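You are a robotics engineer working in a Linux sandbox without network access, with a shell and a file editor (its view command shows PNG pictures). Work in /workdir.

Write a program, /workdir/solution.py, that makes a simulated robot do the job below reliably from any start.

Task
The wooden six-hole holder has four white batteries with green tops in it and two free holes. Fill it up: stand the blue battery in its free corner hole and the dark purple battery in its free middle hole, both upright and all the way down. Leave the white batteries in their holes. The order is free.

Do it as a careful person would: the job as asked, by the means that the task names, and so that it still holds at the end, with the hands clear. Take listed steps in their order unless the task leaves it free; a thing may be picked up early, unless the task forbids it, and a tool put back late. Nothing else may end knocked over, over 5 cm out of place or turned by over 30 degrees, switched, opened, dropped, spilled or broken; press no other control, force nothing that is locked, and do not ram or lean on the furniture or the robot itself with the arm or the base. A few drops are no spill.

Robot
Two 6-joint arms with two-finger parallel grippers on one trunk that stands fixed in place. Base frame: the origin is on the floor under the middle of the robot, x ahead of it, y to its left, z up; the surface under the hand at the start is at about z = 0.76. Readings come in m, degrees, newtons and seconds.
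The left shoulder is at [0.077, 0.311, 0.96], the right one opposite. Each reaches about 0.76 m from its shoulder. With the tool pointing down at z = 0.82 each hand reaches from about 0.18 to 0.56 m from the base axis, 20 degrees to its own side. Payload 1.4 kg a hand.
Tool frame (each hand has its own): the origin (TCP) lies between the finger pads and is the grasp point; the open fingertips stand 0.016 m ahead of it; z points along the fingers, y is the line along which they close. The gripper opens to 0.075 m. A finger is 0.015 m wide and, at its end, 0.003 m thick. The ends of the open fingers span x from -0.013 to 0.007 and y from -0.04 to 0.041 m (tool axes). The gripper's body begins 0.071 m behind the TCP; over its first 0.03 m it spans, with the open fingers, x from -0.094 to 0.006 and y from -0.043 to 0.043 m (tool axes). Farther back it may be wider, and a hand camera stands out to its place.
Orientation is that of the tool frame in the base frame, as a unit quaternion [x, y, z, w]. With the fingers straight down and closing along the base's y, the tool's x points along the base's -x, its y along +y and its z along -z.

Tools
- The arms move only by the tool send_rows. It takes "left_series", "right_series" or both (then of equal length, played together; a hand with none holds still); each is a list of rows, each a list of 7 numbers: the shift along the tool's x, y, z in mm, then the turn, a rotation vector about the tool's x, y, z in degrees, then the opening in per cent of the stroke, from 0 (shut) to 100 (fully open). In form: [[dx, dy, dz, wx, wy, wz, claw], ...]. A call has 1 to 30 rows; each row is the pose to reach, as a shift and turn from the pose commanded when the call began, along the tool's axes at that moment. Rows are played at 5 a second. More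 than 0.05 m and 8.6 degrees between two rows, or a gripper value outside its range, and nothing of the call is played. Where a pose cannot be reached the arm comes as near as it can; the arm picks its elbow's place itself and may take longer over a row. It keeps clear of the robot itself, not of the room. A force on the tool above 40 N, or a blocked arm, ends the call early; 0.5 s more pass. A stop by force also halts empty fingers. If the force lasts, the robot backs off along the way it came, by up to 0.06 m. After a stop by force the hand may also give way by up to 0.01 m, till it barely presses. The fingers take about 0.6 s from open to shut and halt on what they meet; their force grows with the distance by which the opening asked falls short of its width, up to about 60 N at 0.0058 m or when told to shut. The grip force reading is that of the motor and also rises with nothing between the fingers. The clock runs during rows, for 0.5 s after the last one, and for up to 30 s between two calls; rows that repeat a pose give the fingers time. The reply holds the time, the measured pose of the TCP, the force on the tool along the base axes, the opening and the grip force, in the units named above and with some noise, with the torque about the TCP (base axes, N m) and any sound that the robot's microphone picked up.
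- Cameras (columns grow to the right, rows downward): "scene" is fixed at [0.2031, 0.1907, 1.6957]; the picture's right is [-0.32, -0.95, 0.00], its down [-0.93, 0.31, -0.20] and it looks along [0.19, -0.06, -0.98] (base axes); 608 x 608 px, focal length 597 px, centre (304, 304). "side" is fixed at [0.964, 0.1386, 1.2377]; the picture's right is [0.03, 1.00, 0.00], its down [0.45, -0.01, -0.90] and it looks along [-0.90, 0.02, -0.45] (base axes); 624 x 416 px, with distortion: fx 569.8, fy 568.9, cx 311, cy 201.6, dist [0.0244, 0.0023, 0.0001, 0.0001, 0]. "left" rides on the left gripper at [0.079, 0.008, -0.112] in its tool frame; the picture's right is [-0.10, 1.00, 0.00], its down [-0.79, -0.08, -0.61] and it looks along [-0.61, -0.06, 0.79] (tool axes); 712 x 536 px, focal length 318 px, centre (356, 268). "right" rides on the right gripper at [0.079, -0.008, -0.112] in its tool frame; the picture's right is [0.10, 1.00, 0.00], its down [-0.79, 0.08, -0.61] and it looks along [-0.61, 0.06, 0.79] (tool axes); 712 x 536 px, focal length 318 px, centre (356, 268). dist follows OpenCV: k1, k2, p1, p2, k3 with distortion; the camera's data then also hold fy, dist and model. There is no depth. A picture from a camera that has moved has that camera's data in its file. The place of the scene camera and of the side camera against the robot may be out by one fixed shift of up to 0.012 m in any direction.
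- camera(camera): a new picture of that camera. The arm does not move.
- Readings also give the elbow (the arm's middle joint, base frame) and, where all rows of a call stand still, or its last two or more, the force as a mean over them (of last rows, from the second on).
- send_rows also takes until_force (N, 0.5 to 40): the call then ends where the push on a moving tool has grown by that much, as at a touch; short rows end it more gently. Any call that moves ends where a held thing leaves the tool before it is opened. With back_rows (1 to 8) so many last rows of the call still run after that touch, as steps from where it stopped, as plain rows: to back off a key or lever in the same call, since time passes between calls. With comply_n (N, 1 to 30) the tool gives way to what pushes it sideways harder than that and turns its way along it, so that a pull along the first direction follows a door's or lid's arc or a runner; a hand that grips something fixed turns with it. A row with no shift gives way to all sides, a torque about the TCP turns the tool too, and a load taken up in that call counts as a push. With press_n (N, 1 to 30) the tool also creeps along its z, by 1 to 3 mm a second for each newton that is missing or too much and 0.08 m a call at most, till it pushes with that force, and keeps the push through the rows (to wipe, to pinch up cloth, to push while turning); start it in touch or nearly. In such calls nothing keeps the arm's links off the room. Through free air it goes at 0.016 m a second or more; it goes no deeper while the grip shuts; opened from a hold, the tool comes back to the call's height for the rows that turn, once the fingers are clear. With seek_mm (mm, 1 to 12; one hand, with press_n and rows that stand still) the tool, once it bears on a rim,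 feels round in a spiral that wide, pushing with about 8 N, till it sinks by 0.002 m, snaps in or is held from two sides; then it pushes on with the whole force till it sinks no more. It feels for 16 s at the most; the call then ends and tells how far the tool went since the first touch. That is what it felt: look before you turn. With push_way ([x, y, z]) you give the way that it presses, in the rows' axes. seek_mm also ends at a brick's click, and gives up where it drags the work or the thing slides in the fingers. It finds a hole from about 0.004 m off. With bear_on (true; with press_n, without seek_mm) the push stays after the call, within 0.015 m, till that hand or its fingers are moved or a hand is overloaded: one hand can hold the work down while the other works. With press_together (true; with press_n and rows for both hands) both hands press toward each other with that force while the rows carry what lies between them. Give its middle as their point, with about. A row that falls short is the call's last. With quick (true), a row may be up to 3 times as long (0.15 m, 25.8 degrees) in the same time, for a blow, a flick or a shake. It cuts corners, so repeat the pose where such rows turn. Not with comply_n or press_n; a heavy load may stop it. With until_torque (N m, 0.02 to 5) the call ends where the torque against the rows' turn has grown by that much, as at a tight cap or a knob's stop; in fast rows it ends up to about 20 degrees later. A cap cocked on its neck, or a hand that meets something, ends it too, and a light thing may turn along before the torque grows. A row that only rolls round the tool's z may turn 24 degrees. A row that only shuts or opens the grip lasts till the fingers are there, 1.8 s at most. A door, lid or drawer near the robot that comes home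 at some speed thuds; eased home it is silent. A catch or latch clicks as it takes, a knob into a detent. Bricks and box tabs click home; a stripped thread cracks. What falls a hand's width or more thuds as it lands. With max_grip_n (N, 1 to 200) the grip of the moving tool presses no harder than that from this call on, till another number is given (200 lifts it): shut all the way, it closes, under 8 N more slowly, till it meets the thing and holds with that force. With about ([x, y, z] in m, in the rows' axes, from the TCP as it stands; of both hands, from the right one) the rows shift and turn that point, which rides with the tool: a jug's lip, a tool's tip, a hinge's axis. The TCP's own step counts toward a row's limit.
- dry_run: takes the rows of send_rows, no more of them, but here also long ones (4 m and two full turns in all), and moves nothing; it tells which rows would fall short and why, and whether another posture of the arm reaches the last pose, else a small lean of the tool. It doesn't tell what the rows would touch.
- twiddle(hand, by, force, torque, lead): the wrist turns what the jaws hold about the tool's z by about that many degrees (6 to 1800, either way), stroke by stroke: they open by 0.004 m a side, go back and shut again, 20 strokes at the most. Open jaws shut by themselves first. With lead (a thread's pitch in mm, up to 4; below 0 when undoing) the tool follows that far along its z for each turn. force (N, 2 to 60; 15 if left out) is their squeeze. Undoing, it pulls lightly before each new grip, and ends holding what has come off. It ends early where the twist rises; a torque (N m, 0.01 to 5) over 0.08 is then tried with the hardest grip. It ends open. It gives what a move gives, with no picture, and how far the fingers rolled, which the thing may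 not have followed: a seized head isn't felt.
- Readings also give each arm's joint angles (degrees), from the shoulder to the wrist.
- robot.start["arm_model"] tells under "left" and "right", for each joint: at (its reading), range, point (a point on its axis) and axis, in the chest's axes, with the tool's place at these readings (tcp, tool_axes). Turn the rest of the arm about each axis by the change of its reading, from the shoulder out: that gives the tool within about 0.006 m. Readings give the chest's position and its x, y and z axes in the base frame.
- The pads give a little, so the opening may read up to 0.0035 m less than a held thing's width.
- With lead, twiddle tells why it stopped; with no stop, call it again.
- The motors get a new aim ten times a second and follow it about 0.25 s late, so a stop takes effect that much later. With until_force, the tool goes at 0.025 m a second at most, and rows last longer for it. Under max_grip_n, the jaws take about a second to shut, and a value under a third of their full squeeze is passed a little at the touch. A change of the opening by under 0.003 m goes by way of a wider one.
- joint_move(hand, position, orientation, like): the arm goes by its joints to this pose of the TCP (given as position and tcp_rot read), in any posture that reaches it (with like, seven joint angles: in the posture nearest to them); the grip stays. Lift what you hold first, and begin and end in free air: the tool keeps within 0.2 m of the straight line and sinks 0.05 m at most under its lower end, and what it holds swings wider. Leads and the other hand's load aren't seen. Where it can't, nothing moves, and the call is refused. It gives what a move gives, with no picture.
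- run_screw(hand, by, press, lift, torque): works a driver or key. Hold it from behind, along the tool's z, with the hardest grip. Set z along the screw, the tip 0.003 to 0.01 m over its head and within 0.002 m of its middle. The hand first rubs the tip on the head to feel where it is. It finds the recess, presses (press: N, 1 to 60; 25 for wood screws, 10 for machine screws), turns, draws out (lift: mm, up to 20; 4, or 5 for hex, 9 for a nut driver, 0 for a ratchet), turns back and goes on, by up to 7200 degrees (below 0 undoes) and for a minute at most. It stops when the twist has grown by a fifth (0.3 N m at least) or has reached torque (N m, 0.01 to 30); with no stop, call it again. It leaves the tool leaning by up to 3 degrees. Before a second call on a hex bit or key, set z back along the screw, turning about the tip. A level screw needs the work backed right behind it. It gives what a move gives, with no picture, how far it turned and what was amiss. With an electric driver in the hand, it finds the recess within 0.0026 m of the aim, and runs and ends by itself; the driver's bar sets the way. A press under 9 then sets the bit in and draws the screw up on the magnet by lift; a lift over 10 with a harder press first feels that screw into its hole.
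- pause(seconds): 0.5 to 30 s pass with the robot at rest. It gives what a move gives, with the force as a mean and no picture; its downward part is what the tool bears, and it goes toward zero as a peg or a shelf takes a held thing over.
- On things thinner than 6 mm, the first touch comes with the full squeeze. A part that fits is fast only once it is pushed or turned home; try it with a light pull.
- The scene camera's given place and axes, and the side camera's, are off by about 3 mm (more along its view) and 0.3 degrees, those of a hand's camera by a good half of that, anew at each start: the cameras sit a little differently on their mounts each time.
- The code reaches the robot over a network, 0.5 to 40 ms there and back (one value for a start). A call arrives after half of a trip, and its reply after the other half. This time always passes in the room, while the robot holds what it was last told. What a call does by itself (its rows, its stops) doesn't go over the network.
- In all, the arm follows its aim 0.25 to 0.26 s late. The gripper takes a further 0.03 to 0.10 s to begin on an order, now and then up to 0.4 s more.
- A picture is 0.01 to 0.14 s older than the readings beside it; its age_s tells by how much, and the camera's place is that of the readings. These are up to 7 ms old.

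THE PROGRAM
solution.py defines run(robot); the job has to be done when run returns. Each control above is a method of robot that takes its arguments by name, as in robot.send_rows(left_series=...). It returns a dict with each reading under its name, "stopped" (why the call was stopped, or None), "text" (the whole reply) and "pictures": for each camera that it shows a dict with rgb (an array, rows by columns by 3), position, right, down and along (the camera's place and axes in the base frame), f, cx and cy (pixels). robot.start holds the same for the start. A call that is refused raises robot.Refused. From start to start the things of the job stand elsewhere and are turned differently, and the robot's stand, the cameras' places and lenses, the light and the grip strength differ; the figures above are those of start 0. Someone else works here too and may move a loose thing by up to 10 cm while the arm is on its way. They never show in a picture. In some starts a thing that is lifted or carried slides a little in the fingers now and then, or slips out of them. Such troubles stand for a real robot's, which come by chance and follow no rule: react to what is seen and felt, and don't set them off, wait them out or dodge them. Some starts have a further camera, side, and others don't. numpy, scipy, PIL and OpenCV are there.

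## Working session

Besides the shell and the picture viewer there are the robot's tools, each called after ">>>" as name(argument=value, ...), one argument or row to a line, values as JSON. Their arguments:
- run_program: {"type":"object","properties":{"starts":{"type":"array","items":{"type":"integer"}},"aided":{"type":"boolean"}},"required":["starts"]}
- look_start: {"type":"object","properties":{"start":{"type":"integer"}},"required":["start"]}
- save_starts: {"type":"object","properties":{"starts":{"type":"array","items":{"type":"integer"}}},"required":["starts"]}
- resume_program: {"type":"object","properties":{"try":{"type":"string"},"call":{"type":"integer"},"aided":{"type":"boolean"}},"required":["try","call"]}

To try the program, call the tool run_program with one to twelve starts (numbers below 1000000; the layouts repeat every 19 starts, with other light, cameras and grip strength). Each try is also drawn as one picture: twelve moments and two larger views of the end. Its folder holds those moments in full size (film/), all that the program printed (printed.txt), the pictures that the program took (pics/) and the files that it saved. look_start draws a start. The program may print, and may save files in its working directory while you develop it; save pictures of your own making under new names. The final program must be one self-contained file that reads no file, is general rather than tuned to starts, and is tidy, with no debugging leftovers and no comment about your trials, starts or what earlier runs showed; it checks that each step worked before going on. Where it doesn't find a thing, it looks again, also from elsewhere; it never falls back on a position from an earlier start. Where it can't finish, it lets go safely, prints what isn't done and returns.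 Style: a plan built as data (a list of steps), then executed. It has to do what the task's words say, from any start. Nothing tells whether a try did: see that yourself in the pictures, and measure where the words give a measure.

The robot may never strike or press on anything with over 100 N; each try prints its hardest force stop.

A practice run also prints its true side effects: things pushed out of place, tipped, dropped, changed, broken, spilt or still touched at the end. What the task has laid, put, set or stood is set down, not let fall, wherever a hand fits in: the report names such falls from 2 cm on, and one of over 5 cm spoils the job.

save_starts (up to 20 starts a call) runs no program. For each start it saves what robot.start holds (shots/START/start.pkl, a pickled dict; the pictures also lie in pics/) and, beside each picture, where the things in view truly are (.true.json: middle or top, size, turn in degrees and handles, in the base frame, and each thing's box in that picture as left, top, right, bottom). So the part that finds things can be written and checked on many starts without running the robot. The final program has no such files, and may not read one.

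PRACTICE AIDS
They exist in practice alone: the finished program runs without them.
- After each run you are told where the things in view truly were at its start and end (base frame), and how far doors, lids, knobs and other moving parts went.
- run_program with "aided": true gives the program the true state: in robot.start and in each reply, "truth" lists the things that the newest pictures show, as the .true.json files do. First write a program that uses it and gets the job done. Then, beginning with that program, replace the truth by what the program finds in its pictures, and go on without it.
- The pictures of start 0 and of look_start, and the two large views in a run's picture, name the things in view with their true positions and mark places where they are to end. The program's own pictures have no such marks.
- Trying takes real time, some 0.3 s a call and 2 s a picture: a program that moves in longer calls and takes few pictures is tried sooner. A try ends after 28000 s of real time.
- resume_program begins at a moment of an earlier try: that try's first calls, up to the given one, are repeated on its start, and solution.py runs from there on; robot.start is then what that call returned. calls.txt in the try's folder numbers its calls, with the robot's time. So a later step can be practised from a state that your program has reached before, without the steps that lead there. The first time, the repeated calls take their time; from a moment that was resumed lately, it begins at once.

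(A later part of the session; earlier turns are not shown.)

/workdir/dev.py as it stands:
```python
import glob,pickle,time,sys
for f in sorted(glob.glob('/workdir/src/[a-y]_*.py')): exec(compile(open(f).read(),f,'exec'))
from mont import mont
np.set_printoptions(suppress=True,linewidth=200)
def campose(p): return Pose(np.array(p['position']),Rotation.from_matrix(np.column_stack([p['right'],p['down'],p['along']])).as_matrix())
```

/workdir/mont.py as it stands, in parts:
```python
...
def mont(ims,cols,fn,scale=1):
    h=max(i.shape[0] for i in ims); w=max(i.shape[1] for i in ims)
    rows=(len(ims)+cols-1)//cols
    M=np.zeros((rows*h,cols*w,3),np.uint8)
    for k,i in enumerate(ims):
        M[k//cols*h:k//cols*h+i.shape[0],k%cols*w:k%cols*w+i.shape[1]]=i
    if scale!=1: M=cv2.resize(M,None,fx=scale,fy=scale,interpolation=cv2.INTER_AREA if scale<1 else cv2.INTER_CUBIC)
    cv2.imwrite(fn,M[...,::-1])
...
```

View /workdir/start0/pics/000_scene.png

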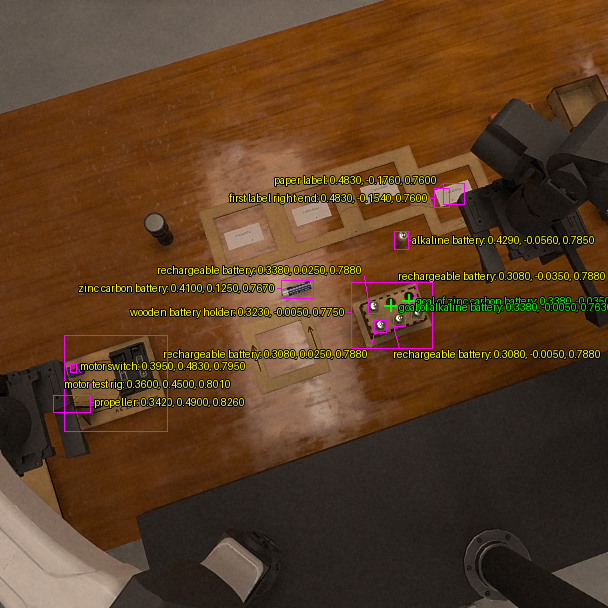

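View /workdir/start0/pics/000_side.png

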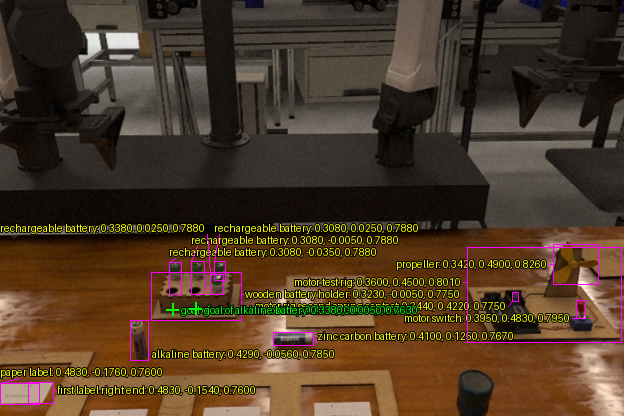

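```bash
cd /workdir; cat e2.py; cat t12.py; cat mont.py; ls runs runs/004_start1 runs/004_start1/*| head -80; cat shots/0/pics/000_scene.true.json | head -60
```

```text
def run(robot):
    L=Arm(robot,'left'); Rr=Arm(robot,'right'); A=[L,Rr]
    H=np.array([t['top'] for t in robot.start['truth'] if 'middle hole' in t['name']][0])+[-0.015,0,0.027]
    B=np.array([t['centre'] for t in robot.start['truth'] if 'zinc' in t['name']][0])
    P=np.array([t['centre'] for t in robot.start['truth'] if 'alka' in t['name']][0])
    try:
        L.move((0.28,0.33,0.98),toolR(180,0)); Rr.move((0.28,-0.33,0.98),toolR(180,0))
        shot(robot,'scene','s',A)
        for a,sg in ((Rr,1),(L,-1)):
            for k,(d,yaw,th) in enumerate([((-0.06,-0.08,0.12),45,-30),((0.015,0,0.10),45,0),((0.015,0,0.06),45,0),((0.08,0,0.07),45,0),((0.015,-0.08,0.07),45,0),((0.015,0,0.07),0,0),((0.015,0,0.07),90,0),((0.015,0,0.08),-40,25),((0.0,-0.03,0.08),70,-45)]):
                a.move(H+np.array(d)*[1,sg,1],toolR(180+sg*yaw,th),hold=1); shot(robot,a.hand,f'{k}',A)
            if a is L:
                a.move(B+[0,0,0.13],toolR(180,0))
                a.move(B+[0,0.015,0.08],toolR(268,28),hold=1); shot(robot,a.hand,'blue',A)
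                a.move(B+[0,0,0.15],toolR(180,0))
            a.move((0.28,-sg*0.33,0.98),toolR(180,0))
    finally:
        for l in LOG: l['H']=H; l['B']=B; l['P']=P
        dump()
from dev import *
O=pickle.load(open('v/locked.pkl','rb'))
res={};err={}
for l in O:
    v=View(l['pic'],l['cpose']); S=Scenery(Pose(l['H'],np.eye(3)),(2,3,4,5))
    sh,v.pose,_=fit_camera(v,v.pose,S.holder,S.batteries())
    v.free[215:,:285]=0; v.free[215:,430:]=0; v.free[370:]=0
    for col,key,ax in (('purple','P',UP),('blue','B',np.array([0,1.,0]))):
        T=Battery(col,l[key]-.025*ax,ax)
        if likeness(v,T,S)<.3 or v.pixel_size(T.foot)>1e-3: continue
        P,uv,n,parts=seen_outline(v,T,S)
        if len(P)<70: continue
        b,share=fit_battery([v],T._replace(foot=T.foot+np.random.randn(3)*.002),on_table(col=='purple',.3*MM),S)
        err.setdefault((col,l['run']),[]).append(np.r_[(middle(b)-middle(T))/MM,(b.axis-ax)[0]/DEG,share])
        P,uv,n,parts=seen_outline(v,b,S); off,ok=edge_offsets(v,col,uv,n,parts,2.5)
        ka=((v.project(P+1e-4*b.axis)-uv)*n).sum(1)*10; rad=unit(P-along(b,(P-b.foot)@b.axis)); kr=((v.project(P+1e-4*rad)-uv)*n).sum(1)*10
        for p,o,a,r in zip(parts[ok],off[ok],ka[ok],kr[ok]):
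            if abs(a)>.3: res.setdefault((col,int(p),'ax'),[]).append(o/a)
            elif abs(a)<.01: res.setdefault((col,int(p),'rad'),[]).append(o/r)
for k in sorted(res): print(k,len(res[k]),np.percentile(res[k],[16,50,84]).round(2))
for k in sorted(err): print(k,len(err[k]),np.mean(err[k],0).round(2),np.std(err[k],0).round(2))
import pickle,cv2,numpy as np,sys
def mont(ims,cols,fn,scale=1):
    h=max(i.shape[0] for i in ims); w=max(i.shape[1] for i in ims)
    rows=(len(ims)+cols-1)//cols
    M=np.zeros((rows*h,cols*w,3),np.uint8)
    for k,i in enumerate(ims):
        M[k//cols*h:k//cols*h+i.shape[0],k%cols*w:k%cols*w+i.shape[1]]=i
    if scale!=1: M=cv2.resize(M,None,fx=scale,fy=scale,interpolation=cv2.INTER_AREA if scale<1 else cv2.INTER_CUBIC)
    cv2.imwrite(fn,M[...,::-1])
if __name__=='__main__':
    S=[pickle.load(open(f'shots/{i}/start.pkl','rb')) for i in range(20)]
    for k in range(0,18,6):
        mont([s['pictures']['scene']['rgb'] for s in S[k:k+6]],3,f'v/scene{k}.png')
runs/004_start1/calls.txt
runs/004_start1/film.png
runs/004_start1/log.pkl
runs/004_start1/printed.txt
runs/004_start1/solution.py

runs:
002_start0
003_start0
004_start1
004_start13
004_start4

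runs/004_start1:
calls.txt
film
film.png
log.pkl
pics
printed.txt
solution.py

runs/004_start1/film:
00_0s.png
01_4s.png
02_9s.png
03_14s.png
04_22s.png
05_29s.png
06_35s.png
07_43s.png
08_52s.png
09_59s.png
10_65s.png
11_65s.png

runs/004_start1/pics:
000_left.json
000_left.png
000_right.json
000_right.png
000_scene.json
000_scene.png
000_side.json
000_side.png
003_scene.json
003_scene.png
005_right.json
005_right.png
007_right.json
007_right.png
010_right.json
010_right.png
012_right.json
012_right.png
014_right.json
014_right.png
017_right.json
017_right.png
019_right.json
019_right.png
022_right.json
022_right.png
024_right.json
024_right.png
028_left.json
028_left.png
030_left.json
030_left.png
033_left.json
033_left.png
035_left.json
035_left.png
037_left.json
037_left.png
039_left.json
039_left.png
042_left.json
042_left.png
044_left.json
{"time_s": 0.0, "things": [{"name": "zinc carbon battery", "centre": [0.41, 0.125, 0.767], "size": [0.014, 0.014, 0.05], "yaw": -180.0, "tilt": 90, "foot_top_z": [0.759, 0.775], "box": [281, 280, 313, 298]}, {"name": "wooden battery holder front left hole", "top": [0.338, -0.035, 0.763], "size": [0.016, 0.016], "yaw": 90.0}, {"name": "alkaline battery", "centre": [0.429, -0.056, 0.785], "size": [0.014, 0.014, 0.05], "yaw": -150.0, "tilt": 0, "foot_top_z": [0.76, 0.81], "box": [394, 231, 408, 249]}, {"name": "wooden battery holder front middle hole", "top": [0.338, -0.005, 0.763], "size": [0.016, 0.016], "yaw": 90.0}, {"name": "propeller", "centre": [0.342, 0.49, 0.826], "moves": "turns", "axis": [-1.0, 0.0, 0.0], "pivot": [0.342, 0.49, 0.826], "now": -0.0, "shut_open": [0.0, 360.0], "box": [53, 395, 90, 412]}, {"name": "rechargeable battery", "centre": [0.308, -0.035, 0.788], "size": [0.014, 0.014, 0.05], "yaw": 90.0, "tilt": 0,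 "foot_top_z": [0.763, 0.813], "box": [411, 307, 423, 319]}, {"name": "rechargeable battery", "centre": [0.308, -0.005, 0.788], "size": [0.014, 0.014, 0.05], "yaw": 90.0, "tilt": 0, "foot_top_z": [0.763, 0.813], "box": [393, 313, 405, 326]}, {"name": "wooden battery holder", "centre": [0.323, -0.005, 0.775], "size": [0.11, 0.075, 0.03], "yaw": 90.0, "tilt": 0, "foot_top_z": [0.76, 0.79], "box": [351, 282, 432, 348]}, {"name": "rechargeable battery", "centre": [0.308, 0.025, 0.788], "size": [0.014, 0.014, 0.05], "yaw": 90.0, "tilt": 0, "foot_top_z": [0.763, 0.813], "box": [374, 320, 386, 332]}, {"name": "rechargeable battery", "centre": [0.338, 0.025, 0.788], "size": [0.014, 0.014, 0.05], "yaw": 90.0, "tilt": 0, "foot_top_z": [0.763, 0.813], "box": [368, 301, 379, 313]}, {"name": "motor rig second spring contact", "centre": [0.344, 0.422, 0.775], "moves": "slides", "axis": [-1.0, 0.0, 0.0], "now": -0.0, "shut_open": [0.0, 0.004]}, {"name": "motor switch", "centre": [0.395, 0.483, 0.795], "handles": [[0.395, 0.482, 0.799]], "moves": "turns", "axis": [-1.0, 0.0, 0.0], "pivot": [0.395, 0.488, 0.78], "now": -0.0, "shut_open": [0.0, 34.0], "box": [70, 364, 76, 372]}, {"name": "motor test rig", "centre": [0.36, 0.45, 0.801], "size": [0.16, 0.11, 0.083], "yaw": 90.0, "tilt": 0, "foot_top_z": [0.76, 0.843], "box": [64, 335, 167, 431]}, {"name": "motor rig first spring contact", "centre": [0.396, 0.392, 0.775], "moves": "slides", "axis": [1.0, 0.0, 0.0], "now": -0.0, "shut_open": [0.0, 0.004]}, {"name": "first label right end", "centre": [0.483, -0.154, 0.76], "moves": "turns", "axis": [1.0, 0.0, 0.0], "pivot": [0.483, -0.161, 0.76], "now": -0.0, "shut_open": [-150.0, 150.0], "box": [434, 188, 449, 207]}, {"name": "paper label", "centre": [0.483, -0.176, 0.76], "size": [0.03, 0.03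, 0.0], "yaw": 90.0, "tilt": 0, "foot_top_z": [0.76, 0.76], "box": [443, 183, 464, 204]}]}
```

```bash
cd /workdir; cat runs/002_start0/printed.txt | head -60; cat runs/002_start0/calls.txt | head -20; python -c "
import pickle
s=pickle.load(open('shots/0/start.pkl','rb'))
print(s['arm_model']['left']['range'], s['arm_model']['left']['at']); print(s.keys()); print({k:v for k,v in s['pictures']['left'].items() if k!='rgb'})"
```

```text
['Refused', 'start']
3.163449764251709 ['stopped', 'text', 'time_s', 'left_position', 'left_tcp_rot', 'left_contact_force', 'left_wrist_torque', 'left_width', 'left_grip_force', 'left_joint angles', 'left_elbow', 'right_position', 'right_tcp_rot', 'right_contact_force', 'right_wrist_torque', 'right_width', 'right_grip_force', 'right_joint angles', 'right_elbow', "left joints allow a turn about the tool's z of", 'chest position', 'chest axes', 'truth', 'pictures'] []
time_s: 2.6
left_position: [0.2619, 0.3666, 1.0014]
left_tcp_rot: [-0.001, 1.0, 0.003, 0.002]
left_contact_force: [2.1, 1.8, 1.0]
left_wrist_torque: [-0.02, 0.0, -0.05]
left_width: 0.075
left_grip_force: 0.1
left_joint angles: [-15.0, -3.9, 0.0, 103.5, 80.1, 90.2, -14.9]
left_elbow: [0.0618, 0.3012, 1.223]
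right_position: [0.3036, -0.136, 0.9672]
right_tcp_rot: [-0.001, 1.0, 0.003, -0.001]
right_contact_force: [-0.9, 0.9, 1.1]
right_wrist_torque: [-0.01, -0.01, 0.0]
right_width: 0.075
right_grip_force: 0.1
right_joint angles: [29.5, 12.8, 0.0, 93.3, 73.8, 89.6, 29.3]
right_elbow: [0.128, -0.2608, 1.217]
left joints allow a turn about the tool's z of: [110.0, -140.0]
chest position: [0.0, -0.0, 0.9601]
chest axes: [[1.0, 0.0, 0.0], [0.0, 1.0, 0.0], [0.0, 0.0, 1.0]]
3.8382506370544434 ['stopped', 'text', 'left hand would fall short', 'truth', 'pictures']
left hand would fall short: row 2 (row 2: the arm would meet the robot's body; short by 0.643 m and 0.0 degrees; no clear posture reaches the last pose from here)
5.358422517776489 [0.2619, 0.3666, 1.0014] [-0.001, 1.0, 0.003, 0.002]
6.19 4.8 [0.2612, 0.3668, 1.001] [-0.001, 1.0, 0.003, 0.002] [4.5, 1.7, 3.5] [-15.1, -4.0, 0.0, 103.7, 80.1, 90.2, -15.0]
6.97 5.5 [0.2611, 0.367, 1.0009] [-0.002, 1.0, 0.003, 0.001] [2.5, 1.9, 1.8] [-15.2, -4.0, 0.0, 103.7, 80.1, 90.2, -15.0]
8.34 6.2 [0.261, 0.3677, 1.0009] [-0.002, 1.0, 0.003, 0.001] [2.7, -0.2, 1.1] [-15.3, -4.0, 0.0, 103.7, 80.1, 90.2, -15.1]
9.2 6.9 [0.2609, 0.3677, 1.0009] [-0.002, 1.0, 0.003, 0.001] [2.3, 0.0, 2.5] [-15.3, -4.0, 0.0, 103.7, 80.1, 90.2, -15.1]
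9.76 7.7 [0.2608, 0.3682, 1.0009] [-0.002, 1.0, 0.003, 0.001] [2.3, 0.2, 1.8] [-15.4, -4.0, 0.0, 103.7, 80.1, 90.2, -15.2]
10.6 8.4 [0.2602, 0.3695, 1.0008] [-0.003, 1.0, 0.003, 0.001] [2.4, -0.3, 1.3] [-15.7, -4.0, 0.0, 103.7, 80.1, 90.3, -15.5]
11.25 9.1 [0.2602, 0.3695, 1.0008] [-0.003, 1.0, 0.003, 0.001] [1.7, 0.3, 0.6] [-15.7, -4.0, 0.0, 103.7, 80.1, 90.3, -15.5]
11.91 9.8 [0.2598, 0.3709, 1.001] [-0.003, 1.0, 0.003, 0.0] [-0.1, -0.9, -2.0] [-16.1, -4.0, 0.0, 103.7, 80.2, 90.3, -15.8]
12.66 10.5 [0.259, 0.3729, 1.0009] [-0.003, 1.0, 0.003, 0.001] [0.5, -0.5, -0.1] [-16.6, -4.0, 0.0, 103.7, 80.2, 90.3, -16.3]
13.88 11.2 [0.259, 0.3731, 1.0009] [-0.003, 1.0, 0.003, 0.001] [-0.9, -1.5, -0.8] [-16.6, -4.0, 0.0, 103.7, 80.2, 90.3, -16.3]
14.5 11.9 [0.2589, 0.3737, 1.0009] [-0.003, 1.0, 0.003, 0.001] [3.5, 0.7, 3.0] [-16.7, -4.0, 0.0, 103.7, 80.1, 90.3, -16.4]
15.13 12.7 [0.2586, 0.3741, 1.0008] [-0.003, 1.0, 0.003, 0.001] [1.9, -0.3, 1.5] [-16.9, -4.0, 0.0, 103.7, 80.1, 90.3, -16.6]
15.82 13.4 [0.2582, 0.3737, 1.0008] [-0.003, 1.0, 0.003, 0.001] [2.6, 0.8, 2.4] [-16.8, -4.1, 0.0, 103.9, 80.1, 90.3, -16.5]
16.52 14.1 [0.2573, 0.3741, 1.0006] [-0.003, 1.0, 0.003, 0.0] [2.5, 1.0, 1.5] [-16.9, -4.3, 0.0, 104.0, 80.1, 90.3, -16.7]
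17.11 14.8 [0.256, 0.3741, 1.0007] [-0.003, 1.0, 0.003, 0.002] [3.2, 0.7, 2.1] [-17.0, -4.6, 0.0, 104.3, 80.1, 90.3, -16.8]
17.95 15.5 [0.2557, 0.374, 1.0009] [-0.003, 1.0, 0.003, 0.001] [3.2, 0.4, 0.6] [-17.0, -4.7, 0.0, 104.3, 80.2, 90.3, -16.7]
19.28 16.2 [0.2552, 0.3743, 1.0019] [-0.003, 1.0, 0.004, 0.003] [3.2, -0.8, 2.4] [-17.1, -4.9, 0.0, 104.3, 80.2, 90.3, -16.8]
19.96 17.0 [0.2535, 0.3742, 1.0018] [-0.002, 1.0, 0.004, 0.002] [2.3, -0.7, -0.5] [-17.2, -5.2, 0.0, 104.5, 80.3, 90.3, -16.9]
20.66 17.7 [0.2527, 0.3744, 1.0015] [-0.003, 1.0, 0.004, 0.002] [2.4, -0.1, 1.0] [-17.3, -5.4, 0.0, 104.7, 80.3, 90.3, -17.0]
21.59 18.4 [0.2515, 0.3745, 1.0014] [-0.003, 1.0, 0.004, 0.002] [5.1, 1.4, 4.1] [-17.4, -5.5, 0.0, 105.0, 80.3, 90.3, -17.1]
22.37 19.1 [0.2494, 0.3737, 0.9991] [-0.002, 1.0, 0.003, -0.002] [4.1, 1.1, 2.9] [-17.4, -5.7, 0.0, 105.7, 80.1, 90.3, -17.1]
23.0 19.8 [0.2495, 0.3739, 0.9975] [-0.002, 1.0, 0.003, -0.002] [2.5, 0.6, 1.9] [-17.4, -5.7, 0.0, 106.1, 79.8, 90.3, -17.1]
23.72 20.5 [0.2481, 0.3734, 0.9956] [-0.002, 1.0, 0.002, -0.003] [2.8, 1.1, 2.5] [-17.4, -6.0, 0.0, 106.8, 79.5, 90.3, -17.2]
24.84 21.2 [0.2493, 0.3738, 0.9943] [-0.002, 1.0, 0.003, -0.001] [1.7, -0.8, 1.7] [-17.4, -5.9, 0.0, 107.0, 79.0, 90.3, -17.2]
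25.56 22.0 [0.2492, 0.3737, 0.9931] [-0.002, 1.0, 0.003, -0.001] [2.4, 0.3, 2.6] [-17.4, -5.9, 0.0, 107.3, 78.7, 90.3, -17.2]
26.26 22.7 [0.2496, 0.374, 0.9906] [-0.002, 1.0, 0.003, -0.001] [2.9, 0.8, 1.9] [-17.4, -5.9, 0.0, 107.8, 78.1, 90.3, -17.2]
26.83 23.4 [0.2497, 0.3746, 0.9889] [-0.002, 1.0, 0.003, 0.0] [1.4, -0.4, 2.0] [-17.5, -5.9, 0.0, 108.2, 77.6, 90.3, -17.3]
27.59 24.1 [0.2489, 0.3744, 0.986] [-0.002, 1.0, 0.003, -0.001] [2.6, 0.6, 0.9] [-17.5, -6.0, 0.0, 108.9, 77.1, 90.3, -17.3]
28.43 24.8 [0.2495, 0.3748, 0.9849] [-0.002, 1.0, 0.003, 0.0] [1.2, 0.5, 0.5] [-17.6, -5.9, 0.0, 109.1, 76.8, 90.3, -17.4]
29.09 25.6 [0.2496, 0.3749, 0.9829] [-0.002, 1.0, 0.003, 0.0] [2.1, 0.3, 0.8] [-17.6, -5.9, 0.0, 109.5, 76.3, 90.3, -17.4]
30.28 26.3 [0.2492, 0.375, 0.9831] [-0.002, 1.0, 0.003, 0.0] [0.9, -0.1, 0.5] [-17.7, -6.0, 0.0, 109.5, 76.4, 90.3, -17.4]
30.95 27.0 [0.249, 0.3747, 0.9841] [-0.001, 1.0, 0.003, -0.002] [-2.0, -0.7, -2.9] [-17.6, -5.9, 0.0, 109.4, 76.7, 90.3, -17.4]
31.6 27.7 [0.2489, 0.3745, 0.9844] [-0.001, 1.0, 0.003, -0.002] [-1.8, -0.8, -3.0] [-17.5, -5.9, 0.0, 109.3, 76.8, 90.3, -17.4]
32.27 28.4 [0.249, 0.375, 0.9867] [-0.002, 1.0, 0.003, -0.001] [-3.8, -1.7, -3.2] [-17.6, -5.9, 0.0, 108.7, 77.2, 90.3, -17.4]
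32.98 29.1 [0.2487, 0.3744, 0.9891] [-0.001, 1.0, 0.003, -0.002] [-0.9, -0.7, -2.6] [-17.5, -5.9, 0.0, 108.2, 77.9, 90.3, -17.4]
1 2.6 s send_rows
2 2.6 s dry_run
3 4.1 s pause
4 4.8 s send_rows
5 5.5 s send_rows
6 6.2 s send_rows
7 6.9 s send_rows
8 7.7 s send_rows
9 8.4 s send_rows
10 9.1 s send_rows
11 9.8 s send_rows
12 10.5 s send_rows
13 11.2 s send_rows
14 11.9 s send_rows
15 12.7 s send_rows
16 13.4 s send_rows
17 14.1 s send_rows
18 14.8 s send_rows
19 15.5 s send_rows
20 16.2 s send_rows
[[-148.0, 173.0], [-88.0, 118.0], [0.0, 0.0], [2.0, 175.0], [-88.0, 88.0], [2.0, 178.0], [-118.0, 118.0]] [-33.95, 4.36, 0.0, 94.99, 80.26, 90.54, -33.78]
dict_keys(['stopped', 'text', 'time_s', 'left_position', 'left_tcp_rot', 'left_contact_force', 'left_wrist_torque', 'left_width', 'left_grip_force', 'left_joint angles', 'left_elbow', 'right_position', 'right_tcp_rot', 'right_contact_force', 'right_wrist_torque', 'right_width', 'right_grip_force', 'right_joint angles', 'right_elbow', 'chest position', 'chest axes', 'pictures', 'arm_model'])
{'position': array([0.1789, 0.4715, 1.1152]), 'right': array([0.094 , 0.9955, 0.0109]), 'down': array([ 0.7868, -0.0809,  0.6119]), 'along': array([ 0.6101, -0.0489, -0.7909]), 'f': 318.3, 'cx': 356.0, 'cy': 268.0, 'age_s': 0.096}
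```

```bash
cd /workdir; ls runs/004_start1/pics/*left.png; python -c "
from mont import mont
import cv2,glob
f=sorted(glob.glob('runs/004_start1/pics/*left.png'))
mont([cv2.imread(x)[...,::-1] for x in (f[1],f[3],f[-2],f[-1])],2,'v/m.png')"
```

```text
runs/004_start1/pics/000_left.png
runs/004_start1/pics/028_left.png
runs/004_start1/pics/030_left.png
runs/004_start1/pics/033_left.png
runs/004_start1/pics/035_left.png
runs/004_start1/pics/037_left.png
runs/004_start1/pics/039_left.png
runs/004_start1/pics/042_left.png
runs/004_start1/pics/044_left.png
runs/004_start1/pics/047_left.png
runs/004_start1/pics/051_left.png
```

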